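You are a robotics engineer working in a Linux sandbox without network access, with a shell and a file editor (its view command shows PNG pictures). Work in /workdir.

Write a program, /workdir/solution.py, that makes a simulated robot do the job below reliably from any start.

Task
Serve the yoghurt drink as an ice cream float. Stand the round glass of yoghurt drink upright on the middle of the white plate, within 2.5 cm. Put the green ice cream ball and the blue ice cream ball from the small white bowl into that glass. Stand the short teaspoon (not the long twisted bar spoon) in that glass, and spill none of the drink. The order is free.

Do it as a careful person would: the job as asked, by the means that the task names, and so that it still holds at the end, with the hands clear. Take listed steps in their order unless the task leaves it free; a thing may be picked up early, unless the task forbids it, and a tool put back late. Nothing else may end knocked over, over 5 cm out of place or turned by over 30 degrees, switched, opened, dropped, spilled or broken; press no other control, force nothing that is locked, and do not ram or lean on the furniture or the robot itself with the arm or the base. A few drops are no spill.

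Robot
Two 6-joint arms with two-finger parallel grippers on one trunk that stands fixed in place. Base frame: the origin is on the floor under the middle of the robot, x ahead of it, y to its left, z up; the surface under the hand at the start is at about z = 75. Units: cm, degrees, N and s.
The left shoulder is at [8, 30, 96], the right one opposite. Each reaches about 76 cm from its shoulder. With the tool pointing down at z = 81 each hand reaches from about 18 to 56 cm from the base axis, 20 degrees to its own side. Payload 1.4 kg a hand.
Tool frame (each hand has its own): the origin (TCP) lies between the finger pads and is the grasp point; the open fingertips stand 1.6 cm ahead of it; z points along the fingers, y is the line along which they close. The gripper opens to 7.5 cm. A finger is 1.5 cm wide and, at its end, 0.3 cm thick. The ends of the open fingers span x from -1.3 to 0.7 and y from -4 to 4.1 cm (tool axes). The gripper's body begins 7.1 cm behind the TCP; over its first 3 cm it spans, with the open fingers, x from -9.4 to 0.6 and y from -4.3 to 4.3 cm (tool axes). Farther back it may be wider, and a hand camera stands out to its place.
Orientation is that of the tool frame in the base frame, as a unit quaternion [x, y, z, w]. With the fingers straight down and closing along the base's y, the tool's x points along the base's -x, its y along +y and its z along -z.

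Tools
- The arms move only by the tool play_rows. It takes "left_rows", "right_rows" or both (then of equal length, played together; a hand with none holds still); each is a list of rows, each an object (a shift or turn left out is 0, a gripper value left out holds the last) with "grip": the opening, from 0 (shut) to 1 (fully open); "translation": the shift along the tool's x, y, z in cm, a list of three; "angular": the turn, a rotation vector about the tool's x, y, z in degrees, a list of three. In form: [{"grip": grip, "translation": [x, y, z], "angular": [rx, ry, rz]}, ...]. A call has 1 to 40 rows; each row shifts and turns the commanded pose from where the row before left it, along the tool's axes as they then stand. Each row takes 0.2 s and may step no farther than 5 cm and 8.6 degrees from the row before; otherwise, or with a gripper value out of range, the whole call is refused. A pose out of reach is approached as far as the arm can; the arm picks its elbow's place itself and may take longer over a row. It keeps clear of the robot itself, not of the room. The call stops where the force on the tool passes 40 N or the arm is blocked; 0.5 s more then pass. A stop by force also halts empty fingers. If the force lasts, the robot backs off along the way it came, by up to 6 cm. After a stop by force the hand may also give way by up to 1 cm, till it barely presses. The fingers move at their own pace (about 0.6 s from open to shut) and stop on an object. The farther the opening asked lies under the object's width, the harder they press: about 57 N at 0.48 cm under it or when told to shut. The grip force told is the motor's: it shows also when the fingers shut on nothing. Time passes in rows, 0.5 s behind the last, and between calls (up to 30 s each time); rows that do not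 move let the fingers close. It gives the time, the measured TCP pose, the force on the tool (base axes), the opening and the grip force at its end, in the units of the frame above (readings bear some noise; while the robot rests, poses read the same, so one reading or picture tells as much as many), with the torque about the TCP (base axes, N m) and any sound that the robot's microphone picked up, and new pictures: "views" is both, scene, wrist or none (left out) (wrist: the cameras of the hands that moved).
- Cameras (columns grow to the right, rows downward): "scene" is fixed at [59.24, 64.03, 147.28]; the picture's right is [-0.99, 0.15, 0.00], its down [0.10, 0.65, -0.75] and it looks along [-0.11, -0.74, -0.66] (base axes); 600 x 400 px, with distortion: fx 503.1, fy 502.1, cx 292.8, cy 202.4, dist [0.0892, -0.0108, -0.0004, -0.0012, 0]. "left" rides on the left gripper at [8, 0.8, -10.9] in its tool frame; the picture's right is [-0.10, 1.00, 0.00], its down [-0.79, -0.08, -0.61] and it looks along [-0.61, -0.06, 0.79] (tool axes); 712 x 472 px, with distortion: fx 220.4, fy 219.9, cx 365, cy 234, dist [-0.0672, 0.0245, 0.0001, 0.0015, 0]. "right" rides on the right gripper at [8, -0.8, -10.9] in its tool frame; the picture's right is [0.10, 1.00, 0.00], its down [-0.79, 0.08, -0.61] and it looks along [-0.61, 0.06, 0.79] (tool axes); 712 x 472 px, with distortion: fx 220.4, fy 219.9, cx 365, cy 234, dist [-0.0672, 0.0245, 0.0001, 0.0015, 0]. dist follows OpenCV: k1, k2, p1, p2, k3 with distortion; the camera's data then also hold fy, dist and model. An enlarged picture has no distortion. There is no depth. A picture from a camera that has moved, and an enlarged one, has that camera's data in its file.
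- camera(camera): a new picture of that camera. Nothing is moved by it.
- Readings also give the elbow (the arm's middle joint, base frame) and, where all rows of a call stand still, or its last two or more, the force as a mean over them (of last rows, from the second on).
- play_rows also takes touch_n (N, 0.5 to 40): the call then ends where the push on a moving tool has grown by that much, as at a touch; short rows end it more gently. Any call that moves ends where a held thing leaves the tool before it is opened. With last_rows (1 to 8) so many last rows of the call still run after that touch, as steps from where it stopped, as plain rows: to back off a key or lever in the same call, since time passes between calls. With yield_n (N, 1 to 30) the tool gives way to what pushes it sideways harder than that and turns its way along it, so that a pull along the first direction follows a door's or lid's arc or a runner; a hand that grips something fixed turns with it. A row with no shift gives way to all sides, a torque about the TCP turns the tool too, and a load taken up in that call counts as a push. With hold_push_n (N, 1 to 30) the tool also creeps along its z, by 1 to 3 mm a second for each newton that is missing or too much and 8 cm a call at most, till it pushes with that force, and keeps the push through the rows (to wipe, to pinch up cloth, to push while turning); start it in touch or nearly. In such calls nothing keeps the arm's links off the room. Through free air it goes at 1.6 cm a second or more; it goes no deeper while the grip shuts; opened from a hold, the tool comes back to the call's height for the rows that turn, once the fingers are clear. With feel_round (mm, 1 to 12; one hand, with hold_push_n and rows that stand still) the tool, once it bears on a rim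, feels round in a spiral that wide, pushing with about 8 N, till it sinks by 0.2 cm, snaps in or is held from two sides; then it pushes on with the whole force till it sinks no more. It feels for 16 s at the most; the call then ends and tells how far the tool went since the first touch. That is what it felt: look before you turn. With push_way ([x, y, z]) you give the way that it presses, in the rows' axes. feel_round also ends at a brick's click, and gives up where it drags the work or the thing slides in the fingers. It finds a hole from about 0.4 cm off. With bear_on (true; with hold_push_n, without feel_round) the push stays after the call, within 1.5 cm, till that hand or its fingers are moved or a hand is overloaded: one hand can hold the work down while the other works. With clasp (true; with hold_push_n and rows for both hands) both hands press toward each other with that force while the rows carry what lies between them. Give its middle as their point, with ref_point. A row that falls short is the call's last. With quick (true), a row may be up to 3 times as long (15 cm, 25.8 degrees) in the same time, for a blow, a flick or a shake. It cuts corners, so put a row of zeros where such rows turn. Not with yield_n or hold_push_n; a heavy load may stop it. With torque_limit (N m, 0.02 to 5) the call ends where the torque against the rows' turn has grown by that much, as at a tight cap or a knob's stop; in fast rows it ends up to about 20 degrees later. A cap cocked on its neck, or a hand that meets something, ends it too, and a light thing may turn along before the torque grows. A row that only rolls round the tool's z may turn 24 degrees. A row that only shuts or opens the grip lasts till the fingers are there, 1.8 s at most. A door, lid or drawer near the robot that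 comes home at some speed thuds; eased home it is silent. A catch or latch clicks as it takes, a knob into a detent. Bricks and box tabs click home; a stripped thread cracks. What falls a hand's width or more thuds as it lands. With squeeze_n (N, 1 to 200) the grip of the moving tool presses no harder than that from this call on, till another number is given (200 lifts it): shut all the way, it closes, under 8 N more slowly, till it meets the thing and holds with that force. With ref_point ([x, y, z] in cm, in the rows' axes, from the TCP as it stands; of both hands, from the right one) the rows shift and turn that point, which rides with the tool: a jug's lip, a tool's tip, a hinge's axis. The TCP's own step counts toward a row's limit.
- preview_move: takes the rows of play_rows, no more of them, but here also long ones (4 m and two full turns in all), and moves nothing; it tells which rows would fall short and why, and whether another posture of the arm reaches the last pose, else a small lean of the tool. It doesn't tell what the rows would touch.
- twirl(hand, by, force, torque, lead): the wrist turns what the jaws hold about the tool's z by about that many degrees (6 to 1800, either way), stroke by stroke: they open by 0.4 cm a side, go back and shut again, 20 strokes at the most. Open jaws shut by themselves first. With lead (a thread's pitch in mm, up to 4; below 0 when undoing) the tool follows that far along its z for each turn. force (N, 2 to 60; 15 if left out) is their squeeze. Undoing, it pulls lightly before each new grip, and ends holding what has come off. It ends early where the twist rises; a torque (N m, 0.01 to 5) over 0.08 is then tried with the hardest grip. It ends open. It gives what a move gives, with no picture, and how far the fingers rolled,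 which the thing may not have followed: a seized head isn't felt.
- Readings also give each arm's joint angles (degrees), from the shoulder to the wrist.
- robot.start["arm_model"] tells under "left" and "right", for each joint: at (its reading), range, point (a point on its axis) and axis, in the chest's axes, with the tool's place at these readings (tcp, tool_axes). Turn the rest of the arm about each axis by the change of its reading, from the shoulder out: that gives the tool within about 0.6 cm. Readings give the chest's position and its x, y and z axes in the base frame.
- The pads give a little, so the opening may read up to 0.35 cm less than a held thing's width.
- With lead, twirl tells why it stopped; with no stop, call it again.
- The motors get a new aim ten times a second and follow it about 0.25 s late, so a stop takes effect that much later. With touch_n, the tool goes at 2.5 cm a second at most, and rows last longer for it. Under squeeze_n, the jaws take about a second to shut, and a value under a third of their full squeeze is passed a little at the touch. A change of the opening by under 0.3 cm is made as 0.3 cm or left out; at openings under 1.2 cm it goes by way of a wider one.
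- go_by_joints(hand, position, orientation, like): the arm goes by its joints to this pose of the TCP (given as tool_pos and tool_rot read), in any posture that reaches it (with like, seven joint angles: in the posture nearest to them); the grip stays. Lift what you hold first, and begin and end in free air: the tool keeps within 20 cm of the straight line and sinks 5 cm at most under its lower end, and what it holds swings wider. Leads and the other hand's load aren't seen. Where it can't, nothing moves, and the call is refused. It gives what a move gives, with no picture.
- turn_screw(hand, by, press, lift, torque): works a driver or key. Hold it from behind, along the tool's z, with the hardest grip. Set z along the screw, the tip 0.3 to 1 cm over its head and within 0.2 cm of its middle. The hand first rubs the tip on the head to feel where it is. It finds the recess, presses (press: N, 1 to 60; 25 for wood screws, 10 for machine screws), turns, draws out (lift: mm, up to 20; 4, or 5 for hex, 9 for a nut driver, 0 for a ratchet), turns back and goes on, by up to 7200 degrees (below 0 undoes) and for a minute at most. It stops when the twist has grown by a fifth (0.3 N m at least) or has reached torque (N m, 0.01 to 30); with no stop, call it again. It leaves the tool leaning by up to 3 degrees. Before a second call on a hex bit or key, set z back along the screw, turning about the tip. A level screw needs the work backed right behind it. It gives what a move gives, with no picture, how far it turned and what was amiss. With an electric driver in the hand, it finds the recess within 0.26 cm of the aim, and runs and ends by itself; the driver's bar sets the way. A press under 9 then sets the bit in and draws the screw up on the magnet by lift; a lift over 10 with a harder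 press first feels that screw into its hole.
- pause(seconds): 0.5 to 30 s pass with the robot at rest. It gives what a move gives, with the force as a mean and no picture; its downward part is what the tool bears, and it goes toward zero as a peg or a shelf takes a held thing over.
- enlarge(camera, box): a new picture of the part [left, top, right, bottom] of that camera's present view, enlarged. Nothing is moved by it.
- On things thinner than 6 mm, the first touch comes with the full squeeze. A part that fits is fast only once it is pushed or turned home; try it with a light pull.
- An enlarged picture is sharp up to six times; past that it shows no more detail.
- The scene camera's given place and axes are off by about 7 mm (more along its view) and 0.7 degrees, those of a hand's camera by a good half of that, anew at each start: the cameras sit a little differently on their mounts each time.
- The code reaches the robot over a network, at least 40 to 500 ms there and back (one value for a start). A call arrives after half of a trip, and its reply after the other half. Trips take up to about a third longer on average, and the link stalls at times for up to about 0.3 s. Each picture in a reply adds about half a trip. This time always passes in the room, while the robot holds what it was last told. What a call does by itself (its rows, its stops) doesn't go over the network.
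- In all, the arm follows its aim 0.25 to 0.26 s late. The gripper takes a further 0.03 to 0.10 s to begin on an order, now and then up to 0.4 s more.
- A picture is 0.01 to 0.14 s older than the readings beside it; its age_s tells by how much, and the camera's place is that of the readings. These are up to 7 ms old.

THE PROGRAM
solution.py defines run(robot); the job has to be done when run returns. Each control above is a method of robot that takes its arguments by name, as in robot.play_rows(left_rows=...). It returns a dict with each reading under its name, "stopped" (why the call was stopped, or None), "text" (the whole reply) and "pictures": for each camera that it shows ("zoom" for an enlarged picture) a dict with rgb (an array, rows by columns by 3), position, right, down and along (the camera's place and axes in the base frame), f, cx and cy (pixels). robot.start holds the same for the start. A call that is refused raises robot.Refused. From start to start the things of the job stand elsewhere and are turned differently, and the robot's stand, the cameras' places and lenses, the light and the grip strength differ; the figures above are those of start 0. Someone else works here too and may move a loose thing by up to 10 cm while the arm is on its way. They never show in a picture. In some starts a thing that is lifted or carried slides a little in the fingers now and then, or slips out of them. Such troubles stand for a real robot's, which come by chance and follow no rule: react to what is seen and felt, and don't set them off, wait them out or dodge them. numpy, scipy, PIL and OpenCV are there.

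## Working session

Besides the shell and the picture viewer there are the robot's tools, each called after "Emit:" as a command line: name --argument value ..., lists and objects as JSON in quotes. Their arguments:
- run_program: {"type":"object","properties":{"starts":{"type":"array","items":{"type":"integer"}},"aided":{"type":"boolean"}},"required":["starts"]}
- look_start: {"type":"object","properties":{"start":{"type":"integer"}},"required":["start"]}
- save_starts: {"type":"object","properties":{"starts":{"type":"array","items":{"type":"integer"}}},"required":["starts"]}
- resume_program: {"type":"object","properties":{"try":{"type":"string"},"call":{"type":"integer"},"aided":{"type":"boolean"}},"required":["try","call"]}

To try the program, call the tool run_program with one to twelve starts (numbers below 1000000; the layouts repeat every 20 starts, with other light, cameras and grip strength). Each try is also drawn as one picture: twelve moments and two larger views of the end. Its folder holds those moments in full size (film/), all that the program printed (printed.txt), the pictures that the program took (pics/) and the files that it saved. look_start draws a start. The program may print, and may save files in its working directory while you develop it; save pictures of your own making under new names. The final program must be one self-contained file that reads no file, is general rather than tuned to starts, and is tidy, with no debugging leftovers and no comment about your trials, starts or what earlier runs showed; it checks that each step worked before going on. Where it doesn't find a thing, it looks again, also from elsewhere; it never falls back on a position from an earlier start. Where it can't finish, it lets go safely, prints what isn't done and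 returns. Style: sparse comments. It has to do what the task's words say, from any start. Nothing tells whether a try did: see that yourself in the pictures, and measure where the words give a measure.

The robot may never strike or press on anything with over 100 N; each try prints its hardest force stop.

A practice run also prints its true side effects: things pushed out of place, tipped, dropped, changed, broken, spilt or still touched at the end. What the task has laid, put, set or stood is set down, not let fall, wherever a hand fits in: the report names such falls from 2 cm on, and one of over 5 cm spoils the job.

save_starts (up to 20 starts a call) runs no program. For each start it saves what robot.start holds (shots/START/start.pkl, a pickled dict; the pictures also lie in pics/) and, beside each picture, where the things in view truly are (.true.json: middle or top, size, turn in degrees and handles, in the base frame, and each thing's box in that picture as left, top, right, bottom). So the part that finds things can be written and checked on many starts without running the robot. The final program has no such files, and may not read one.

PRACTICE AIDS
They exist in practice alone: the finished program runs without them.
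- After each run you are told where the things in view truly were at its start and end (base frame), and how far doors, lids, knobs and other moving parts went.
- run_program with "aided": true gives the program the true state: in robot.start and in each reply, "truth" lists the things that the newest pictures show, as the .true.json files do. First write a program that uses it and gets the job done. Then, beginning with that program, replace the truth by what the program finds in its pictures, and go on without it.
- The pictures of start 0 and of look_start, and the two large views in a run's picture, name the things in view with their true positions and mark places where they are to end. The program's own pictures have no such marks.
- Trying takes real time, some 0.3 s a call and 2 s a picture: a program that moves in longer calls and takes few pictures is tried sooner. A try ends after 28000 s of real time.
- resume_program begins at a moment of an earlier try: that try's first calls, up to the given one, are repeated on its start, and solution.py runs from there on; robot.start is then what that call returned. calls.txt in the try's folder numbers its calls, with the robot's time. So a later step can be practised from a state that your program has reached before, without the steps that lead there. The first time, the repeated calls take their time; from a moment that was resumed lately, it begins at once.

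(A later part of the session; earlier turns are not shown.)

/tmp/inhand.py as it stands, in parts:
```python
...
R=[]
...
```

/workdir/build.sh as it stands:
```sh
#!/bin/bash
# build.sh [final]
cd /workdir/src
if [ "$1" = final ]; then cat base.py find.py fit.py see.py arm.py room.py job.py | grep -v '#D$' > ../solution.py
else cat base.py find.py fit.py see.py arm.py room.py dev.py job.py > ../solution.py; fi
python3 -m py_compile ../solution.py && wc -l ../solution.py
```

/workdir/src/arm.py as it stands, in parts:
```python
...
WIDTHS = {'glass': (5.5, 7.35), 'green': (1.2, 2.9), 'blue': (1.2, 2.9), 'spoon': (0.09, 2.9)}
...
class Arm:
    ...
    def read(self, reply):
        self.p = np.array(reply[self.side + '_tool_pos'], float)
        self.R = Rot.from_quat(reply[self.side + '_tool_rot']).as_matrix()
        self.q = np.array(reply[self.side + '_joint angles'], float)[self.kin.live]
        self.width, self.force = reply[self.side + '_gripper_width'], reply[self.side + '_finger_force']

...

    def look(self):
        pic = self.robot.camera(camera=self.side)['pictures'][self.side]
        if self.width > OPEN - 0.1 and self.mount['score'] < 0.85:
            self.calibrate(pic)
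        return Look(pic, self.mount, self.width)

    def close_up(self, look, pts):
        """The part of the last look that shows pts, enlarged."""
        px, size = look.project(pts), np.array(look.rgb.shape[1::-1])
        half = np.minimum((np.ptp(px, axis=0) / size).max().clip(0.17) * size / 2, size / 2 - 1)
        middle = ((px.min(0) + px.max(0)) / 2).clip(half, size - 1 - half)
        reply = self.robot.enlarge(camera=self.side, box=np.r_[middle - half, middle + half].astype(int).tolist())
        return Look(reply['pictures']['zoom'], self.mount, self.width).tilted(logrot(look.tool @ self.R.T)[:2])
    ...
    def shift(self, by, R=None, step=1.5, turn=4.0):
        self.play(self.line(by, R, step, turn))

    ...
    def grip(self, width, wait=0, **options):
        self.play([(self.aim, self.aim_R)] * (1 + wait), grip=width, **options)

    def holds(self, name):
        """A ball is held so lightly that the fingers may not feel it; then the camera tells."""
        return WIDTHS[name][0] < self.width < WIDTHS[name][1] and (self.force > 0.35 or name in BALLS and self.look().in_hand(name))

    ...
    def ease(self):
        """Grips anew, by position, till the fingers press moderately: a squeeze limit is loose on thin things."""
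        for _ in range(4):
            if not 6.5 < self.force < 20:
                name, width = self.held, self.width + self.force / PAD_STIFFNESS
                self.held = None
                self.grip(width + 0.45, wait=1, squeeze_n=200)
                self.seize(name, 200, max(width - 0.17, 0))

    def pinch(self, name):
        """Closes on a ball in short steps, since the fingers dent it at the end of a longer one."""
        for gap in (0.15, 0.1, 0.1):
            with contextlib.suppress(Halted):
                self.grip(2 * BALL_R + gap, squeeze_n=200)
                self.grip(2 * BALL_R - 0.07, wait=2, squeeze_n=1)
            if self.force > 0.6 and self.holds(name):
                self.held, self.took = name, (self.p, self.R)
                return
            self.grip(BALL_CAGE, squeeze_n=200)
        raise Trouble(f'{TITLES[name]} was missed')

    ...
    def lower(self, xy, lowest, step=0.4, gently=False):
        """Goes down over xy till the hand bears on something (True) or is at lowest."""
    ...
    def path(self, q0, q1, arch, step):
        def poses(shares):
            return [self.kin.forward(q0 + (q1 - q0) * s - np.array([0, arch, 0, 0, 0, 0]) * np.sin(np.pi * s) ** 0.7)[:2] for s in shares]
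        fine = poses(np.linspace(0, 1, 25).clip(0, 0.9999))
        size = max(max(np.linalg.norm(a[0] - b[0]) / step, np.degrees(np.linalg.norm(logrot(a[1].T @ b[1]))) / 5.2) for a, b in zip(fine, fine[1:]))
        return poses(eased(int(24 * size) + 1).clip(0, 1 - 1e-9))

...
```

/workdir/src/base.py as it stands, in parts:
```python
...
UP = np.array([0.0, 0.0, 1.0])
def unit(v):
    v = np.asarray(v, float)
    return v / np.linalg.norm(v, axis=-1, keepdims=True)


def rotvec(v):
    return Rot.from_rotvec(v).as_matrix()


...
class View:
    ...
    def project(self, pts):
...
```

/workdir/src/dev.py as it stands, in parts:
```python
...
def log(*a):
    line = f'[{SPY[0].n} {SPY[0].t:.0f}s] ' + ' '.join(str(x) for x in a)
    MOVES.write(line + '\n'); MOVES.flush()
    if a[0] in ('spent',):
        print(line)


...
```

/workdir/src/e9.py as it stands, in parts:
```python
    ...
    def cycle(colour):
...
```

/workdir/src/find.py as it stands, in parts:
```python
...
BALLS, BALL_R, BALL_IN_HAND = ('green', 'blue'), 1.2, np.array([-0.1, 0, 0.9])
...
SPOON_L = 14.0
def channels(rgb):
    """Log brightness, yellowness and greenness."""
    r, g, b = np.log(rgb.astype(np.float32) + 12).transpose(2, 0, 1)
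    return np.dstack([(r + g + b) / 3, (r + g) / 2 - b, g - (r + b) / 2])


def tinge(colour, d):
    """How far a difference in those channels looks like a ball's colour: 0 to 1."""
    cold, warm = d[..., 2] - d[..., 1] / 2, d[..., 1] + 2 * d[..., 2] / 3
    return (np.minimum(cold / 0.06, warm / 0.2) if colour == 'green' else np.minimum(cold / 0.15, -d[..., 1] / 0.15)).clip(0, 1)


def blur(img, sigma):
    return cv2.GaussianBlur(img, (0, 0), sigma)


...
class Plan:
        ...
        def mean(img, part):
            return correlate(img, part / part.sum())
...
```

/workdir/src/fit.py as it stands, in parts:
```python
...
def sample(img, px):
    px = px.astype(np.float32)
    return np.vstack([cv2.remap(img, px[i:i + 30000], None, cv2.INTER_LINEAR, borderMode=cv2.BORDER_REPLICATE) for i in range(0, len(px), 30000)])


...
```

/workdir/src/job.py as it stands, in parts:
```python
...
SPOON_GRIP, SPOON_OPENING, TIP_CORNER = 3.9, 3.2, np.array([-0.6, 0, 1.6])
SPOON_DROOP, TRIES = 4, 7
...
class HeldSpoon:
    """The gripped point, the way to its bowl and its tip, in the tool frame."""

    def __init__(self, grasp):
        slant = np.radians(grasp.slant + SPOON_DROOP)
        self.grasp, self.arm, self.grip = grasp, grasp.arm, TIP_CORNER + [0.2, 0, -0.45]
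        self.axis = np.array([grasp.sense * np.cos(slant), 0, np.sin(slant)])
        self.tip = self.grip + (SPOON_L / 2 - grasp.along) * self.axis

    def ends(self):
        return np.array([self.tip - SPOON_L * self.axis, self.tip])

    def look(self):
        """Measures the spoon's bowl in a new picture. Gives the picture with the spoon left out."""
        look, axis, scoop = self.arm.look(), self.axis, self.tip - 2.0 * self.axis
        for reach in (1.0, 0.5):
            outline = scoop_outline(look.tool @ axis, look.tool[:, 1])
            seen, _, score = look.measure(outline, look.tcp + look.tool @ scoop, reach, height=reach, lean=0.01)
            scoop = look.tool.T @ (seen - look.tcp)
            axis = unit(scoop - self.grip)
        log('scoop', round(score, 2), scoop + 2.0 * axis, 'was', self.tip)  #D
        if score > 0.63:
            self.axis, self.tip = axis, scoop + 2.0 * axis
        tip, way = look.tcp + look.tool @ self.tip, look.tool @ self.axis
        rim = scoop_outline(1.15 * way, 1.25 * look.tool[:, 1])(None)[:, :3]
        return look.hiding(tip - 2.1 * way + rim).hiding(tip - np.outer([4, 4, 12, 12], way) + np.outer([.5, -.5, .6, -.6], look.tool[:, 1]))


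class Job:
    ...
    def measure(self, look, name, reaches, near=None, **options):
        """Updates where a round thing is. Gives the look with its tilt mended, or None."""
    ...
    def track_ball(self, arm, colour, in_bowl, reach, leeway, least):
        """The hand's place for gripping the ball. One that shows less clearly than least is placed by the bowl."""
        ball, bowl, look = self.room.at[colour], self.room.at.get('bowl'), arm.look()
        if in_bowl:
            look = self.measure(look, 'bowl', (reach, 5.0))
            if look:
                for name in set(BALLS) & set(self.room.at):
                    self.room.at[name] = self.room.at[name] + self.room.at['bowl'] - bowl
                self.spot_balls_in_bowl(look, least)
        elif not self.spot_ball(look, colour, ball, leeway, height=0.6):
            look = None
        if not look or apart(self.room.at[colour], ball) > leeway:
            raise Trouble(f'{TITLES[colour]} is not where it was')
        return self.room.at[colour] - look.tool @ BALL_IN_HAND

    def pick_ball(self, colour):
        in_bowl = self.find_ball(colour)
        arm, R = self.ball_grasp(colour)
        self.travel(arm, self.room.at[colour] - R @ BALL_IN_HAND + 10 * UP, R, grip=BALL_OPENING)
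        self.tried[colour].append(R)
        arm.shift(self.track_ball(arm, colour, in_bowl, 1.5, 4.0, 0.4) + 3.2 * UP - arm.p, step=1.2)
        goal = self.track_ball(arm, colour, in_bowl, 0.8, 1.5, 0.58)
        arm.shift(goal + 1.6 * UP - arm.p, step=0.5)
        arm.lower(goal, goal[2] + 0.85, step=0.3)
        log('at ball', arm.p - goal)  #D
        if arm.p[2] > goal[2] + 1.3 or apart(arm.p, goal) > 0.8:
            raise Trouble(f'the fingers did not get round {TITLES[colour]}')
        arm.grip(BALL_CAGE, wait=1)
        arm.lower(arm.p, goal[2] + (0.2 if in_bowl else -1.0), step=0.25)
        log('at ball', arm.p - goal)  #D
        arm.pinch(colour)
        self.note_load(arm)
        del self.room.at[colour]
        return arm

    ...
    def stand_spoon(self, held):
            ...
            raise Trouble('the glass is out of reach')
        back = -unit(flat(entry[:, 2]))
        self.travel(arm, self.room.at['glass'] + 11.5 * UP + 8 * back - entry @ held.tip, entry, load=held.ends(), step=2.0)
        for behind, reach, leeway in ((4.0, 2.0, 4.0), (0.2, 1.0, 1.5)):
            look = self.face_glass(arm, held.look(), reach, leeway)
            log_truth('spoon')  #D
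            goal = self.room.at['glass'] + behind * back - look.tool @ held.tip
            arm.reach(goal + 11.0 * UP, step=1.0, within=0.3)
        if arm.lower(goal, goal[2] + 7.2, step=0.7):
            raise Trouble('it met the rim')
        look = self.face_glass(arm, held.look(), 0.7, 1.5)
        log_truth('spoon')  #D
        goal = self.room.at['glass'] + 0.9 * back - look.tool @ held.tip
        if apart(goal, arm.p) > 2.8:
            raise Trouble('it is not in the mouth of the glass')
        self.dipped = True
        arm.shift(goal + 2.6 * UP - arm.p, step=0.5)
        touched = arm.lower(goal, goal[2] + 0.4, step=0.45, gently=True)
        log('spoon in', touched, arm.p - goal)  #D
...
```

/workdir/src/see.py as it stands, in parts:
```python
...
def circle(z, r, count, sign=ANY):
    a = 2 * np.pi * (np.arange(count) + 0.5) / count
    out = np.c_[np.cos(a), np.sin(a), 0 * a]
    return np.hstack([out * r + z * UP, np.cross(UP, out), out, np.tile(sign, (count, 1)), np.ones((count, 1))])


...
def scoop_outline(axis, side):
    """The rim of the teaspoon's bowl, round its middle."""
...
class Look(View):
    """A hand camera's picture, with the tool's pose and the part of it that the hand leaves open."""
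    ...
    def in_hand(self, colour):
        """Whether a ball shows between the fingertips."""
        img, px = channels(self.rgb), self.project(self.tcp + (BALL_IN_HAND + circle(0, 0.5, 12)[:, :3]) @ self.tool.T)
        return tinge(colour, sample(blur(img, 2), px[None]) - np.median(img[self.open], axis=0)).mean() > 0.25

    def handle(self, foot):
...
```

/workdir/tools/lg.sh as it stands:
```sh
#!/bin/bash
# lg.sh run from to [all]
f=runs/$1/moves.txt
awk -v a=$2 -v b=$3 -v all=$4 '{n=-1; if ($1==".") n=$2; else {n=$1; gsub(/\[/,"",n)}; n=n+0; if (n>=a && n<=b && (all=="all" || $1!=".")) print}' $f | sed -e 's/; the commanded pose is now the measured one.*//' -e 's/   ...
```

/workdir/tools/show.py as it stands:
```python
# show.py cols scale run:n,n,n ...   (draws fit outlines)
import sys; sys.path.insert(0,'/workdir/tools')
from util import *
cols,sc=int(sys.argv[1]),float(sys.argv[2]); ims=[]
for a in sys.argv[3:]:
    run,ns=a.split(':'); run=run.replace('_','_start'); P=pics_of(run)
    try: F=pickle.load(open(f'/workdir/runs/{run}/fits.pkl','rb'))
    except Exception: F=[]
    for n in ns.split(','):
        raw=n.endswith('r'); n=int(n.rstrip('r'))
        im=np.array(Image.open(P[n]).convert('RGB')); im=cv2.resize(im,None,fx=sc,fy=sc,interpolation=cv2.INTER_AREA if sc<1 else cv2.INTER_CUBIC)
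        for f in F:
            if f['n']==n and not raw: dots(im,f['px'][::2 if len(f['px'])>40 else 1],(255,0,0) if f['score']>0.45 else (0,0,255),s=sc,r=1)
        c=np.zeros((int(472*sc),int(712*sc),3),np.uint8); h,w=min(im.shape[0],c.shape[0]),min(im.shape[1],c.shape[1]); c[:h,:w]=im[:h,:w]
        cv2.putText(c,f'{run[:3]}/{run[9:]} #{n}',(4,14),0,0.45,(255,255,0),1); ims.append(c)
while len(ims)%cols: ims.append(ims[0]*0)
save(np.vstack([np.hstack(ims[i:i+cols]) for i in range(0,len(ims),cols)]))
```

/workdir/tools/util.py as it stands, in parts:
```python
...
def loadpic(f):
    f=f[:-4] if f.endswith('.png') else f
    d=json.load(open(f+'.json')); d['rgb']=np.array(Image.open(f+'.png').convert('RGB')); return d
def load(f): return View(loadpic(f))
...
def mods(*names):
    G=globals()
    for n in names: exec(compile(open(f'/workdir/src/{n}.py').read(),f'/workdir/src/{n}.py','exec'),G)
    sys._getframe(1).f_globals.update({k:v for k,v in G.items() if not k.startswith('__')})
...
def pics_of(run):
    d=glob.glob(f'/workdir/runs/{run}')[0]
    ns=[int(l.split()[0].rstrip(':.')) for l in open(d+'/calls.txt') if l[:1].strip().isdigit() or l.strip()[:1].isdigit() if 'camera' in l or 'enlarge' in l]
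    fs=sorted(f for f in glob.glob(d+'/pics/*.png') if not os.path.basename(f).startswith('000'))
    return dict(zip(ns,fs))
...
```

```bash
cd /workdir; W=170 tools/lg.sh 034_start44 118 145 all | grep -v "guess"; echo ...; W=170 tools/lg.sh 034_start44 186 246 all | grep -v "guess\|fit glass\|fit plate"
```

```text
 . 118 r n=1 p=[ 32.61 -25.26 77.76] lag=[0.35 0.12 1.04] [ 0.4 -0.8 0. ] F=[-3.2, -0.4, 6.6] w=2.86 0.2 
 . 119 r n=1 p=[ 32.7 -25.21 77.68] lag=[0.44 0.17 1.21] [ 0.4 -0.9 -0. ] F=[-4.2, -0.8, 7.8] w=2.86 0.0 
[119 192s] at ball [0.28 0.1 0.47]
 . 120 r n=1 p=[ 32.77 -25.2 77.64] lag=[0.51 0.18 1.17] [ 0.5 -0.9 -0. ] F=[-2.4, 0.3, 7.0] w=2.56 0.1 
 . 121 r n=3 p=[ 32.8 -25.22 77.64] lag=[0.54 0.16 1.17] [ 0.5 -1. 0. ] F=[-1.8, 0.0, 6.1] w=2.17 0.5 
 . 122 r n=1 p=[ 32.73 -25.21 77.83] lag=[0.47 0.17 1.36] [ 0.4 -1. 0.2] F=[1.4, 0.7, 1.7] w=2.86 0.2 
 . 123 r n=1 p=[ 32.69 -25.23 77.87] lag=[0.43 0.15 1.4 ] [ 0.2 -0.8 0.1] F=[-1.6, -1.4, 1.6] w=2.45 0.0 
 . 124 r n=3 p=[ 32.75 -25.22 77.87] lag=[0.49 0.16 1.4 ] [ 0.2 -0.9 0.2] F=[-1.8, 0.1, 2.0] w=2.37 3.0 
 . 125 r n=11 p=[ 32.09 -25.51 86.39] lag=[-0.17 -0.13 -0.21] [-0.4 0.5 0.3] F=[-2.7, -2.2, -1.5] w=2.42 0.0 
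[126 203s] trouble the right hand lost its load
 . 128 r n=2 p=[ 32.06 -25.64 88.01] lag=[-0.2 -0.26 -0.2 ] [-0.3 0.3 0.2] F=[2.8, 2.2, -1.0] w=2.11 0.0 
 . 129 r n=9 p=[39.89 -8.16 92.14] lag=[ 0.02 -0.35 -0.39] [-0.7 0.5 0.1] F=[5.0, 1.7, 0.6] w=7.5 0.1 
[130 208s] fit glass [44.08 -5.38 76.33] tilt [-2.5 2.2] score 0.69 d=[-0.32 0.72 0.73] tcp [39.82 -8.23 92.09]
[130 208s] afloat [0.08, 0.56] ['blue', 'glass', 'green']
[130 208s] fit plate [44.29 -5.21 75.26] tilt [-0.2 -0.2] score 0.77 d=[-0.11 0.79 0.26] tcp [39.82 -8.23 92.09]
[130 208s] off the middle [-0.2 -0.17 1.07]
 . 131 r n=10 p=[43.91 -7.6 93.62] lag=[ 0.08 -0.16 0.41] [ 0. -0.8 -0.5] F=[-4.8, -3.8, -1.5] w=7.5 0.0 
[132 212s] fit glass [44.21 -5.66 75.87] tilt [-3.9 2.2] score 0.67 d=[-0.19 0.44 0.27] tcp [43.85 -7.71 93.62]
[132 212s] afloat [0.15, 0.58] ['blue', 'glass', 'green']
[132 212s] fit plate [44.04 -5.44 75.15] tilt [1. 0.3] score 0.83 d=[-0.36 0.56 0.15] tcp [43.85 -7.71 93.62]
[132 212s] off the middle [ 0.17 -0.22 0.72]
 . 133 r n=15 p=[ 33.1 -10.51 89.06] lag=[-0.01 -0.25 0.06] [-0.5 0.4 0.5] F=[3.5, 2.8, 0.3] w=7.5 0.0 
[134 218s] fit glass [43.72 -5.24 76.71] tilt [-2.5 2.3] score 0.78 d=[-0.68 0.86 1.11] tcp [ 33.03 -10.56 89. ]
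[134 218s] afloat [0.1, 0.73] ['blue', 'glass', 'green']
[134 218s] fit plate [44.16 -5.06 75.75] tilt [-0.5 -0.4] score 0.76 d=[-0.24 0.94 0.75] tcp [ 33.03 -10.56 89. ]
[134 218s] off the middle [-0.44 -0.18 0.96]
 . 135 r n=8 p=[ 28.4 -26.21 91.55] lag=[-0.2 -0.1 -0.08] [-0.2 0.1 0.1] F=[0.2, 0.0, -0.4] w=7.5 0.1 
[136 222s] fit green [ 37.07 -21.65 76.92] tilt [0. 0.] score 0.87 0.63 d=[1.07 0.65 0.22] tcp [ 28.38 -26.25 91.57]
 . 137 r n=2 p=[ 30.37 -24.45 89.4 ] lag=[-0.36 -0.23 0.1 ] [-0.2 0.1 -0.2] F=[-4.1, -2.9, -1.4] w=7.5 0.0 
[138 224s] fit bowl [ 33.94 -23.03 75.67] tilt [1.6 1.3] score 0.56 d=[-0.06 0.97 0.67] tcp [ 30.35 -24.47 89.38]
[138 224s] fit green [ 36.16 -21.25 77.36] tilt [0. 0.] score 0.85 0.79 d=[0.16 1.05 0.66] tcp [ 30.35 -24.47 89.38]
[138 224s] ball grasp right -0.41 z [ 0.22 0.13 -0.97] x [-0.72 -0.64 -0.25] tilt -0.04
 . 139 r n=6 p=[ 35.6 -21.75 88.33] lag=[-0.29 -0.32 0.13] [-0.2 0.2 -0.6] F=[-2.8, -1.6, -1.1] w=3.6 0.1 
[140 228s] fit bowl [ 34.1 -23.17 75.11] tilt [0.2 2.5] score 0.57 d=[0.1 0.83 0.11] tcp [ 35.54 -21.82 88.31]
[140 228s] fit green [ 36.01 -21.34 76.8 ] tilt [0. 0.] score 0.82 0.78 d=[0.01 0.96 0.1 ] tcp [ 35.54 -21.82 88.31]
 . 141 r n=7 p=[ 36.28 -21.37 81.19] lag=[ 0.21 -0.17 0.46] [ 0. -0.6 -0.4] F=[0.3, 0.1, 1.2] w=3.6 0.1 
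[142 231s] fit bowl [ 34.09 -23.36 75.13] tilt [0.5 2.4] score 0.47 d=[0.09 0.64 0.13] tcp [ 36.21 -21.43 81.18]
[142 231s] fit bowl [ 34.08 -23.35 75.14] tilt [0.6 2.5] score 0.47 d=[0.08 0.65 0.14] tcp [ 36.21 -21.43 81.18]
[142 231s] fit green [ 35.99 -21.53 76.82] tilt [0. 0.] score 0.76 0.75 d=[-0.01 0.77 0.12] tcp [ 36.21 -21.43 81.18]
 . 143 r n=5 p=[ 35.77 -21.55 79.27] lag=[0.23 0. 0.46] [ 0. -0.6 -0.4] F=[0.8, 0.6, 2.6] w=3.6 0.1 
 . 144 r n=2 p=[ 35.68 -21.65 78.97] lag=[0.16 0.01 0.46] [ 0. -0.6 -0.4] F=[-1.1, 1.0, 2.3] w=3.6 0.2 
 . 145 r n=2 p=[ 35.76 -21.67 78.8 ] lag=[0.2 0.03 0.59] [ 0.1 -0.7 -0.4] F=[-1.0, 0.6, 2.3] w=3.6 0.1 
...
 . 186 l n=6 p=[29.01 15.17 76.39] lag=[-0.05 0.2 1.31] [ 0.5 0.5 -0.3] F=[1.4, 0.5, 6.0] w=0.71 41.0 
 . 187 l n=2 p=[29.03 15.23 76.44] lag=[-0.03 0.26 1.36] [ 0.4 0.5 -0.1] F=[0.7, 0.2, 0.9] w=1.32 0.0 
 . 188 l n=6 p=[28.98 15.23 76.47] lag=[-0.08 0.26 1.39] [ 0.4 0.7 -0.3] F=[0.0, -0.1, 1.2] w=0.78 7.4 
 . 189 l n=3 p=[29.05 15.13 76.93] lag=[-0.08 0.16 -0.15] [ 0.2 0.5 -0.2] F=[0.4, 1.0, -0.9] w=0.64 0.0 stopped in row 3 (left hand): the held thing left the tool
[190 322s] trouble the left arm halted: stopped in row 3 (left hand): the held thing left the tool
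 . 191 l n=12 p=[28.9 15.24 87.46] lag=[-0.16 0.07 -0.54] [0.3 0.7 0. ] F=[4.9, -0.3, -3.0] w=0.64 0.1 
 . 192 l n=15 p=[40.56 -2.22 93.8 ] lag=[-0.01 -0.01 0.31] [-0.5 0.2 0.6] F=[-6.2, 6.5, -1.4] w=7.46 0.0 
[193 329s] afloat [0.91, 0.61] ['blue', 'glass', 'green', 'spoon']
[194 329s] handle 0.05 False
[194 329s] off the middle [-0.32 0.15 0.73]
 . 195 l n=8 p=[ 26.29 10.86 102.44] lag=[ 0.05 -0.28 -0.19] [-0.2 -0.1 -0. ] F=[1.4, -1.6, 1.2] w=7.46 0.0 
 . 196 l n=18 p=[ 23.77 51.09 102.49] lag=[-0.01 -0.06 -0.14] [ 0.2 0.3 -0.6] F=[1.5, 0.1, 1.7] w=7.46 0.0 
 . 197 r n=16 p=[ 29.35 -15.4 102.41] lag=[-0.11 0.01 -0.23] [-0.3 0.4 -0.1] F=[0.7, 0.0, 0.7] w=7.5 0.0 
 . 198 r n=10 p=[43.39 -8.91 93.62] lag=[-0.36 -0.3 0.12] [-0.1 -0.2 -0.1] F=[3.0, 3.8, 1.2] w=7.5 0.1 
[199 344s] afloat [0.79, 0.65] ['blue', 'glass', 'green', 'spoon']
[200 344s] handle 0.0 False
[200 344s] off the middle [ 0.14 -0.4 0.99]
 . 201 r n=15 p=[ 33.05 -10.36 93.22] lag=[-0.13 -0.01 -0.28] [-0.4 0.6 0.5] F=[4.0, 3.1, 1.8] w=7.5 0.2 
[202 351s] afloat [0.78, 0.73] ['blue', 'glass', 'green', 'spoon']
[203 351s] handle 0.0 False
[203 351s] off the middle [-0.39 -0.15 0.86]
 . 204 r n=9 p=[ 26.74 -12.17 102.42] lag=[-0.28 -0.1 -0.22] [-0.1 -0. -0.1] F=[-2.6, -2.7, -3.2] w=7.5 0.0 
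 . 205 r n=18 p=[ 23.75 -51.21 102.51] lag=[-0.01 -0.01 -0.13] [-0.4 0.3 0.6] F=[2.8, -1.6, 3.1] w=7.5 0.0 
 . 206 l n=16 p=[ 29.25 14.98 102.6 ] lag=[-0.01 -0.06 -0.03] [-0.4 -0.2 0.2] F=[3.5, -1.7, 3.3] w=7.46 0.1 
 . 207 l n=4 p=[26.22 16.86 93.51] lag=[ 0.14 -0.22 0.01] [0.1 0.3 0.4] F=[3.4, -2.3, 0.4] w=7.46 0.1 
[208 366s] fit spoon [26.06 14.54 75. ] -168 score 0.73 d=[ 1.36 -0.15 0.4 ] 1 tcp [26.16 16.84 93.47]
 . 209 l n=3 p=[31.15 10.68 93.56] lag=[-0.07 0.1 0.02] [-0. -0. 0.4] F=[-3.3, 3.4, -1.1] w=7.46 0.0 
 . 211 l n=14 p=[29.95 15.36 86.75] lag=[-0.05 -0.02 0.05] [ 0.1 -0.6 -0.6] F=[-2.7, -0.3, -0.2] w=3.16 0.1 
[212 375s] fit spoon [25.06 15.04 75. ] -170 score 0.75 d=[0.36 0.35 0.4 ] -1 tcp [29.93 15.36 86.71]
[212 375s] spoon plan left (-3.9, 25, 1, 0) False True
 . 213 l n=7 p=[29.42 15.52 80.52] lag=[ 0.33 -0.21 0.36] [-0.1 -0.5 0.8] F=[0.1, 0.0, 1.6] w=3.16 0.0 
[214 379s] fit spoon [24.76 14.87 75. ] -171 score 0.72 d=[0.06 0.17 0.4 ] -2 tcp [29.38 15.53 80.47]
 . 215 l n=3 p=[28.8 15.53 78.23] lag=[ 0.38 -0.15 0.39] [-0.4 -0.5 0.8] F=[3.8, 0.2, 0.8] w=3.16 0.1 
 . 216 l n=2 p=[28.72 15.53 77.72] lag=[ 0.33 -0.11 0.28] [-0.3 -0.5 0.6] F=[-0.6, 1.1, 1.9] w=3.16 0.1 
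 . 217 l n=2 p=[28.64 15.46 77.36] lag=[ 0.23 -0.14 0.32] [-0.3 -0.4 0.5] F=[-0.9, -0.3, 2.1] w=3.16 0.0 
 . 218 l n=2 p=[28.65 15.52 76.88] lag=[ 0.18 -0.09 0.24] [-0.2 -0.2 0.5] F=[0.0, 1.4, 2.3] w=3.16 0.1 
 . 219 l n=2 p=[28.56 15.56 76.46] lag=[ 0.03 -0.01 0.22] [-0.1 0. 0.5] F=[-4.0, 1.4, 2.5] w=3.16 0.1 
 . 220 l n=2 p=[28.56 15.54 76.44] lag=[-0.08 0.02 0.6 ] [-0.1 0.1 0.6] F=[-3.4, 1.4, 4.1] w=3.16 0.0 
 . 221 l n=2 p=[28.57 15.54 76.41] lag=[-0.07 0.02 0.97] [-0. 0.5 0.5] F=[-3.1, 1.2, 7.0] w=3.16 0.5 
[221 388s] spoon touch True [-0.18 0.07 -0.29]
 . 222 l n=6 p=[28.52 15.76 76.39] lag=[-0.12 0.24 0.95] [0.8 0.8 0.1] F=[0.5, 1.0, 4.4] w=0.71 35.8 
 . 223 l n=2 p=[28.47 15.86 76.5 ] lag=[-0.17 0.34 1.06] [0.9 0.9 0.1] F=[-0.5, -1.1, 0.4] w=1.22 0.1 
 . 224 l n=6 p=[28.42 15.85 76.54] lag=[-0.22 0.33 1.1 ] [0.9 1.2 0.2] F=[-2.2, 0.8, 0.5] w=0.77 7.5 
 . 225 l n=3 p=[29.54 15.59 77.07] lag=[-0.09 0.07 -0.37] [0.4 0.1 0.3] F=[-5.6, 0.4, 0.2] w=0.77 7.1 
 . 226 l n=12 p=[29.53 15.59 88.71] lag=[-0.1 0.07 -0.66] [0.7 0.7 0.1] F=[0.2, 0.0, -2.0] w=0.77 7.3 
 . 227 l n=33 p=[38.88 -0.59 99.48] lag=[-0.03 0.16 0.38] [-0.7 -0.1 0.2] F=[0.0, 1.0, 2.7] w=0.77 7.3 
[228 407s] scoop 0.71 [9.67 0.46 7.18] was [9.13 0. 6.43]
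[228 407s] TRUE spoon [39.0, 0.3, 93.9] yaw 124.0 tilt 76 [86.8, 101.0]
 . 229 l n=6 p=[42.5 -5.14 99.5 ] lag=[-0.02 0.24 0.14] [ 0. -0.1 -0.1] F=[-2.6, 3.6, -2.4] w=0.77 7.7 
[230 410s] scoop 0.64 [9.65 0.47 7.28] was [9.67 0.46 7.18]
[230 410s] TRUE spoon [42.7, -4.1, 93.9] yaw 121.0 tilt 76 [86.8, 100.9]
 . 231 l n=5 p=[45.23 -8.37 99.58] lag=[-0.01 0.18 0.15] [ 0. -0.1 -0.1] F=[-3.3, 4.9, -1.8] w=0.77 7.1 
 . 232 l n=3 p=[45.3 -8.45 99.28] lag=[0.07 0.06 0.55] [-0.1 -0.4 -0.1] F=[1.5, 0.1, 1.0] w=0.77 8.0 
 . 233 l n=3 p=[45.18 -8.39 98.44] lag=[0. 0.04 0.41] [ 0. -0.1 -0.1] F=[0.8, 0.2, 1.7] w=0.77 7.4 
 . 234 l n=3 p=[45.2 -8.38 97.84] lag=[-0. 0.01 0.51] [ 0. -0.1 -0.1] F=[1.4, -1.2, 1.7] w=0.77 7.2 
 . 235 l n=3 p=[45.19 -8.38 97.19] lag=[-0.02 -0.03 0.56] [-0. -0.2 -0.1] F=[1.4, -0.2, 1.5] w=0.77 7.1 
 . 236 l n=3 p=[45.18 -8.31 96.5 ] lag=[-0.05 -0.01 0.57] [-0.1 -0.2 0. ] F=[0.0, -0.7, 1.3] w=0.77 7.2 
 . 237 l n=3 p=[45.23 -8.27 95.87] lag=[-0.02 0.04 0.64] [-0.1 -0.3 0. ] F=[0.1, -0.7, 2.5] w=0.77 7.6 
 . 238 l n=3 p=[45.23 -8.34 95.13] lag=[-0.01 -0.01 0.6 ] [-0.1 -0.2 0. ] F=[-1.3, 0.9, 1.1] w=0.77 7.3 
[239 422s] scoop 0.65 [9.59 0.45 7.52] was [9.65 0.47 7.28]
[239 422s] TRUE spoon [45.4, -7.3, 89.4] yaw 121.0 tilt 76 [82.4, 96.5]
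 . 240 l n=8 p=[44.8 -8.06 92.71] lag=[ 0.33 -0.33 1.97] [-0.1 -0.4 -0.1] F=[1.3, 0.8, -0.3] w=0.64 0.0 stopped in row 6 (left hand): the held thing left the tool
[241 427s] trouble the left arm halted: stopped in row 6 (left hand): the held thing left the tool
 . 242 l n=7 p=[40.7 -3.45 93.82] lag=[-0.22 -0.12 0.32] [-0.3 -0.2 0.3] F=[-6.0, 5.5, -2.4] w=7.49 0.0 
[243 430s] afloat [0.46, 0.72] ['blue', 'glass', 'green', 'spoon']
[244 430s] handle 0.15 True
[244 430s] off the middle [-0.33 0.13 0.75]
 . 245 l n=8 p=[ 26.22 10.55 102.53] lag=[ 0.21 -0.35 -0.1 ] [-0. -0. 0.] F=[3.6, -5.3, 3.5] w=7.49 0.1 
 . 246 l n=19 p=[ 23.83 51.28 102.46] lag=[ 0.05 0.13 -0.17] [-0.1 0.3 -0.6] F=[1.6, 1.4, 0.7] w=7.49 0.0 
[246 438s] spent {'play_rows': (177, 1230), 'camera': (63, 132), 'pause': (2, 12), 'enlarge': (4, 18)} 1467
```

```bash
cd /workdir; python3 tools/show.py 2 0.7 034_44:62r,63r,126r,127r; sed -n 60,66p runs/034_start44/calls.txt | cut -c1-200
```

```text
60 93.5 s play_rows
61 96.5 s play_rows
62 96.7 s camera
63 97.0 s camera
64 99.5 s play_rows
65 99.7 s camera
66 103.7 s play_rows
```

View /tmp/a.png

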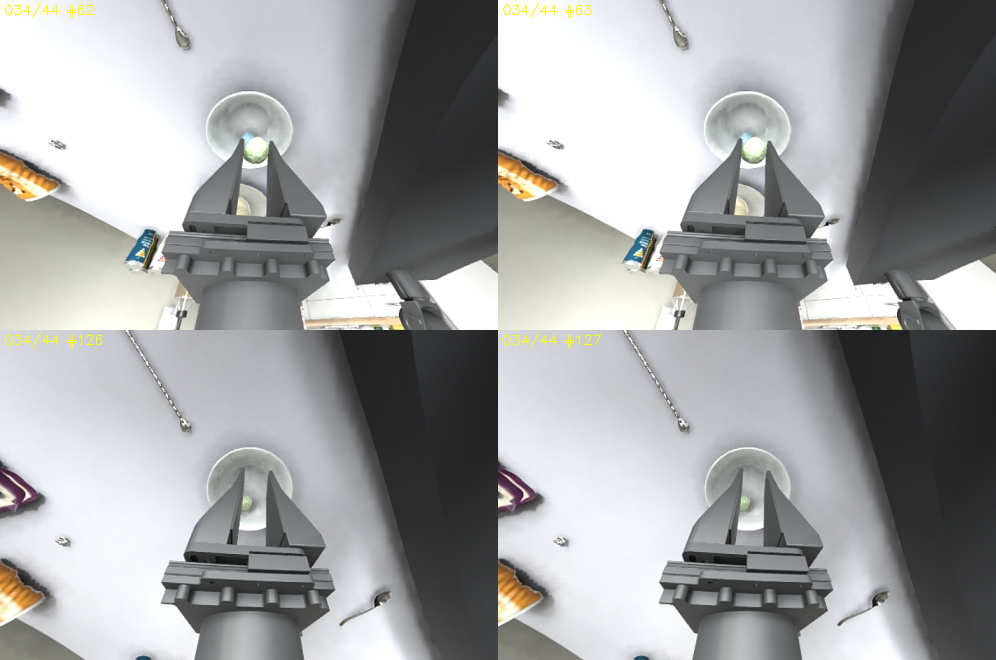

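```bash
cd /workdir; cat > /tmp/t24.py <<'EOF'
import sys,re; sys.path.insert(0,'/workdir/tools')
from util import *
mods('base','find','fit','see','arm','room')
def val(L,c):
    img=channels(L.rgb)
    disc=np.vstack([circle(0,r,n)[:,:3] for r,n in ((0.35,6),(0.65,12),(0.9,18))])
    px=L.project(L.tcp+L.tool@BALL_IN_HAND+disc@L.R.T)
    t=tinge(c,sample(blur(img,1.5),px[None])-np.median(img[L.open],axis=0))[0]
    old=tinge(c, sample(blur(img, 2), L.project(L.tcp + (BALL_IN_HAND + circle(0, 0.5, 12)[:, :3]) @ L.tool.T)[None]) - np.median(img[L.open], axis=0)).mean()
    return round(float(old),2),round(float(np.percentile(t,75)),2)
for run in sorted(glob.glob('/workdir/runs/027*')+glob.glob('/workdir/runs/033*')+glob.glob('/workdir/runs/034*')):
    run=run.split('/')[-1]; P=pics_of(run)
    F=pickle.load(open(f'/workdir/runs/{run}/fits.pkl','rb'))
    W={}
    for l in open(f'/workdir/runs/{run}/moves.txt'):
        m=re.match(r'    \. (\d+) (\w) .* w=([\d.]+) ',l)
        if m: W[int(m[1])]=(m[2],float(m[3]))
    out=[]
    for n,f in P.items():
        k=max([i for i in W if i<n],default=None)
        if k is None or not 1.9<W[k][1]<2.5 or 'scene' in f or 'zoom' in f: continue
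        side='left' if 'left' in f else 'right'
        if side[0]!=W[k][0]: continue
        pic=loadpic(f); V=View(pic)
        g=[x for x in F if (x['p']-x['tcp'])@x['tool'][:,1]*(1 if side=='left' else -1)>0.1]
        if not g: continue
        g=g[0]; mount={'p':g['tool'].T@(g['p']-g['tcp']),'R':g['tool'].T@g['R'],'error':np.zeros(4)}
        L=Look(pic,mount,W[k][1]); v=max((val(L,c) for c in BALLS),key=lambda v:v[1])
        out.append((n,round(L.tcp[2]),)+v)
    print(run,len(out),[o for o in out if min(o[2:])<0.6])
EOF
python3 /tmp/t24.py
```

```text
027_start20 9 []
027_start21 10 []
027_start22 6 []
027_start29 9 [(68, 78, 0.03, 0.05), (86, 78, 0.07, 0.08), (111, 78, 0.04, 0.05), (143, 84, 0.51, 0.72), (176, 77, 0.0, 0.0), (192, 77, 0.01, 0.02), (206, 78, 0.07, 0.08)]
027_start32 6 []
027_start34 11 []
033_start29 9 [(156, 79, 0.03, 0.25)]
033_start32 5 []
033_start34 6 [(58, 87, 0.46, 0.77), (59, 87, 0.41, 0.75), (118, 87, 0.57, 0.81)]
033_start49 10 []
034_start43 6 []
034_start44 11 [(62, 87, 0.25, 1.0), (63, 87, 0.18, 1.0), (87, 92, 0.17, 0.78), (91, 88, 0.25, 0.84), (94, 84, 0.5, 0.83), (126, 87, 0.21, 0.23), (127, 87, 0.22, 0.22), (154, 87, 0.51, 0.98), (156, 92, 0.17, 0.81), (159, 88, 0.23, 0.93), (161, 85, 0.4, 1.0)]
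034_start45 6 [(66, 92, 0.56, 1.0), (99, 92, 0.57, 0.88)]
034_start46 8 []
034_start47 12 [(103, 92, 0.58, 0.78)]
034_start49 6 [(118, 84, 0.39, 0.71)]
```

```bash
cd /workdir; W=170 tools/lg.sh 034_start44 100 119 all | grep -v "guess"; python3 tools/show.py 2 0.8 034_44:106,108
```

```text
[100 162s] fit glass [44.57 -6.13 76.17] tilt [-2.9 3. ] score 0.75 d=[ 0.17 -0.03 0.57] tcp [ 40.28 -15.08 89.69]
[100 162s] afloat [0.09, 0.58] ['blue', 'glass', 'green']
[100 162s] fit plate [44.5 -5.81 75.59] tilt [ 1.1 -0. ] score 0.75 d=[0.1 0.19 0.59] tcp [ 40.28 -15.08 89.69]
[100 162s] off the middle [ 0.06 -0.32 0.58]
 . 101 r n=16 p=[36.7 -5.91 91.45] lag=[-0.16 -0.22 0.13] [0.3 0. 0.1] F=[-0.3, -2.0, -0.3] w=7.48 0.1 
[102 167s] fit glass [44.03 -5.09 76.27] tilt [-3. 1.4] score 0.75 d=[-0.37 1.01 0.67] tcp [36.68 -5.91 91.39]
[102 167s] afloat [0.07, 0.65] ['blue', 'glass', 'green']
[102 167s] fit plate [44.25 -5.18 75.38] tilt [-0.6 -0. ] score 0.78 d=[-0.15 0.82 0.38] tcp [36.68 -5.91 91.39]
[102 167s] off the middle [-0.22 0.09 0.89]
 . 103 r n=9 p=[ 29.07 -26.3 91.76] lag=[0.12 0.14 0.13] [-0.1 -0.3 -0. ] F=[3.1, 2.1, 1.3] w=7.48 0.1 
[104 171s] fit green [ 33.44 -25.56 77.11] tilt [0. 0.] score 0.83 0.72 d=[0.94 0.54 0.41] tcp [ 29.05 -26.35 91.76]
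 . 105 r n=2 p=[ 30.71 -24.35 89.77] lag=[-0.39 -0.23 0.03] [-0.2 0.3 -0.4] F=[-2.9, -1.4, -0.9] w=7.48 0.1 
[106 173s] fit bowl [ 34.03 -23.11 75.68] tilt [1.1 0.9] score 0.59 d=[0.03 0.89 0.68] tcp [ 30.69 -24.38 89.77]
[106 173s] fit green [ 32.76 -25.15 77.4 ] tilt [0. 0.] score 0.8 0.73 d=[0.26 0.95 0.7 ] tcp [ 30.69 -24.38 89.77]
[106 173s] ball grasp right -0.33 z [-0.19 -0.28 -0.94] x [-0.53 -0.77 0.34] tilt -0.0
 . 107 r n=11 p=[ 32.78 -25.06 88.36] lag=[-0.1 -0.08 0.08] [ 0.6 -0.6 -0.4] F=[-3.6, -1.9, -1.2] w=3.57 0.0 
[108 178s] fit bowl [ 33.94 -23.15 75.36] tilt [ 1.1 -0.7] score 0.64 d=[-0.06 0.85 0.36] tcp [ 32.76 -25.12 88.37]
[108 178s] fit green [ 32.59 -25.23 77.05] tilt [0. 0.] score 0.78 0.63 d=[0.09 0.87 0.35] tcp [ 32.76 -25.12 88.37]
 . 109 r n=7 p=[ 32.99 -24.98 81.5 ] lag=[0.2 0.02 0.44] [ 0.4 -0.4 -0.3] F=[-1.3, -1.1, 2.1] w=3.57 0.0 
[110 181s] fit bowl [ 33.76 -23.51 74.63] tilt [ 0.4 -0.3] score 0.63 d=[-0.24 0.49 -0.37] tcp [ 32.96 -25.06 81.5 ]
[110 181s] fit green [ 32.31 -25.48 76.33] tilt [0. 0.] score 0.86 0.6 d=[-0.19 0.62 -0.37] tcp [ 32.96 -25.06 81.5 ]
 . 111 r n=6 p=[ 32.41 -25.23 78.83] lag=[0.19 0.1 0.46] [ 0.4 -0.6 -0.3] F=[0.6, 0.4, 2.9] w=3.57 0.0 
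 . 112 r n=2 p=[ 32.36 -25.3 78.46] lag=[0.14 0.08 0.39] [ 0.2 -0.4 -0.3] F=[0.6, -0.7, 2.2] w=3.57 0.1 
 . 113 r n=2 p=[ 32.41 -25.33 78.17] lag=[0.15 0.06 0.4 ] [ 0.3 -0.5 -0.3] F=[-0.8, -0.2, 1.9] w=3.57 0.0 
 . 114 r n=2 p=[ 32.43 -25.32 77.95] lag=[0.17 0.06 0.48] [ 0.3 -0.5 -0.3] F=[-0.6, -0.3, 2.2] w=3.57 0.0 
[114 187s] at ball [ 0.01 -0.01 0.74]
 . 115 r n=2 p=[ 32.5 -25.3 77.93] lag=[0.24 0.08 0.46] [ 0.4 -0.6 -0.2] F=[-0.8, 0.6, 1.6] w=2.87 0.0 
 . 116 r n=1 p=[ 32.56 -25.3 77.86] lag=[0.3 0.08 0.64] [ 0.4 -0.7 -0.1] F=[0.0, -0.1, 4.4] w=2.87 0.0 
 . 117 r n=1 p=[ 32.59 -25.29 77.82] lag=[0.33 0.09 0.85] [ 0.4 -0.8 -0.1] F=[-2.6, 0.0, 5.0] w=2.87 0.1 
 . 118 r n=1 p=[ 32.61 -25.26 77.76] lag=[0.35 0.12 1.04] [ 0.4 -0.8 0. ] F=[-3.2, -0.4, 6.6] w=2.86 0.2 
 . 119 r n=1 p=[ 32.7 -25.21 77.68] lag=[0.44 0.17 1.21] [ 0.4 -0.9 -0. ] F=[-4.2, -0.8, 7.8] w=2.86 0.0 
[119 192s] at ball [0.28 0.1 0.47]
```

```bash
cd /workdir; python3 - <<'EOF'
def sub(f,a,b):
    s=open(f).read(); assert s.count(a)==1,(f,a,s.count(a)); open(f,'w').write(s.replace(a,b))
A,J,S='src/arm.py','src/job.py','src/see.py'
sub(S,'''        """Whether a ball shows between the fingertips."""
        img, px = channels(self.rgb), self.project(self.tcp + (BALL_IN_HAND + circle(0, 0.5, 12)[:, :3]) @ self.tool.T)
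        return tinge(colour, sample(blur(img, 2), px[None]) - np.median(img[self.open], axis=0)).mean() > 0.25
''','''        """Whether a ball shows between the fingertips; a highlight may bleach most of it."""
        disc = np.vstack([circle(0, radius, count)[:, :3] for radius, count in ((0.35, 6), (0.65, 12), (0.9, 18))])
        img, px = channels(self.rgb), self.project(self.tcp + self.tool @ BALL_IN_HAND + disc @ self.R.T)
        return np.percentile(tinge(colour, sample(blur(img, 1.5), px[None]) - np.median(img[self.open], axis=0)), 75) > 0.35
''')
sub(A,'''        for gap in (0.15, 0.1, 0.1):
            with contextlib.suppress(Halted):
                self.grip(2 * BALL_R + gap, squeeze_n=200)
                self.grip(2 * BALL_R - 0.07, wait=2, squeeze_n=1)
            if self.force > 0.6 and self.holds(name):
''','''        for gap, widest in ((0.15, 2.28), (0.1, 2.28), (0.1, 2.4)):
            with contextlib.suppress(Halted):
                self.grip(2 * BALL_R + gap, squeeze_n=200)
                self.grip(2 * BALL_R - 0.07, wait=2, squeeze_n=1)
            if self.force > 0.55 and WIDTHS[name][0] < self.width < widest:
''')
sub(J,'''        arm.lower(arm.p, goal[2] + (0.2 if in_bowl else -1.0), step=0.25)
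''','''        if arm.lower(arm.p, goal[2] + (0.2 if in_bowl else -1.0), step=0.25):
            arm.shift(0.6 * (arm.p[2] - arm.aim[2]) * UP)
''')
sub(J,'''            look = self.measure(look, 'bowl', (reach, 5.0))
            if look:
                for name''','''            look = self.measure(look, 'bowl', (reach, 5.0), height=0.4 * reach)
            if look:
                for name''')
sub(J,'''    def look(self):
        """Measures the spoon's bowl in a new picture. Gives the picture with the spoon left out."""
        look, axis, scoop = self.arm.look(), self.axis, self.tip - 2.0 * self.axis
        for reach in (1.0, 0.5):
            outline = scoop_outline(look.tool @ axis, look.tool[:, 1])
            seen, _, score = look.measure(outline, look.tcp + look.tool @ scoop, reach, height=reach, lean=0.01)
            scoop = look.tool.T @ (seen - look.tcp)
            axis = unit(scoop - self.grip)
        log('scoop', round(score, 2), scoop + 2.0 * axis, 'was', self.tip)  #D
        if score > 0.63:
            self.axis, self.tip = axis, scoop + 2.0 * axis
        tip, way''','''    def drooped(self, degrees):
        return self.grip + rotvec([0, -np.radians(degrees), 0]) @ (self.tip - self.grip)

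    def fit(self, look, droop):
        """The score and the tip of the spoon's bowl, sought from a guess at how far it has drooped."""
        tip = self.drooped(droop)
        for reach in (0.8, 0.4):
            way = look.tool @ unit(tip - self.grip)
            scoop, _, score = look.measure(scoop_outline(way, look.tool[:, 1]), look.tcp + look.tool @ tip - 2 * way, reach, height=reach, lean=0.01)
            scoop = look.tool.T @ (scoop - look.tcp)
            tip = scoop + 2 * unit(scoop - self.grip)
        return score - 0.02 * np.linalg.norm(tip - self.tip), tip

    def look(self):
        """Measures the spoon in a new picture, unless it is held edge on. Gives the picture with the spoon left out."""
        look = self.arm.look()
        if self.arm.width > 0.45:
            score, tip = max((self.fit(look, droop) for droop in (-9, 0, 9, 18)), key=lambda fit: fit[0])
            log('scoop', round(score, 2), tip, 'was', self.tip)  #D
            if score > 0.6:
                self.tip = tip
        tip, way''')
sub(J,'''    """The gripped point, the way to its bowl and its tip, in the tool frame."""

    def __init__(self, grasp):
        slant = np.radians(grasp.slant + SPOON_DROOP)
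        self.grasp, self.arm, self.grip = grasp, grasp.arm, TIP_CORNER + [0.2, 0, -0.45]
        self.axis = np.array([grasp.sense * np.cos(slant), 0, np.sin(slant)])
        self.tip = self.grip + (SPOON_L / 2 - grasp.along) * self.axis
''','''    """The gripped point and the spoon's tip, in the tool frame."""

    def __init__(self, grasp):
        slant = np.radians(grasp.slant + SPOON_DROOP)
        self.grasp, self.arm, self.grip = grasp, grasp.arm, TIP_CORNER + [0.2, 0, -0.45]
        self.tip = self.grip + (SPOON_L / 2 - grasp.along) * np.array([grasp.sense * np.cos(slant), 0, np.sin(slant)])
        self.doubts = itertools.cycle((9, -18, 9))

    @property
    def axis(self):
        return unit(self.tip - self.grip)
''')
sub(J,'''        if arm.lower(goal, goal[2] + 7.2, step=0.7):
''','''        if arm.lower(goal, goal[2] + 7.2, step=0.7):
            held.tip = held.drooped(next(held.doubts))
''')
sub(A,'''            if not 6.5 < self.force < 20:''','''            if not 7.5 < self.force < 22:''')
EOF
./build.sh; grep -n "spoon" runs/015*/moves.txt | grep -i "trouble\|left the" | head; grep -c "left the tool" runs/015*/moves.txt; grep -n "SPOON_SQUEEZE\|'spoon', " bak/v3/job.py bak/v4/job.py | head
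```

```text
1678 ../solution.py
runs/015_start9/moves.txt:162:[122 228s] trouble the teaspoon is not where it was
runs/015_start11/moves.txt:2
runs/015_start12/moves.txt:2
runs/015_start13/moves.txt:2
runs/015_start14/moves.txt:3
runs/015_start2/moves.txt:4
runs/015_start9/moves.txt:4
bak/v3/job.py:567:        self.seize(arm, 'spoon', 30)
bak/v4/job.py:11:GLASS_SQUEEZE, BALL_SQUEEZE, SPOON_SQUEEZE = 35, 1, 12
bak/v4/job.py:597:        self.seize(arm, 'spoon', SPOON_SQUEEZE)
```

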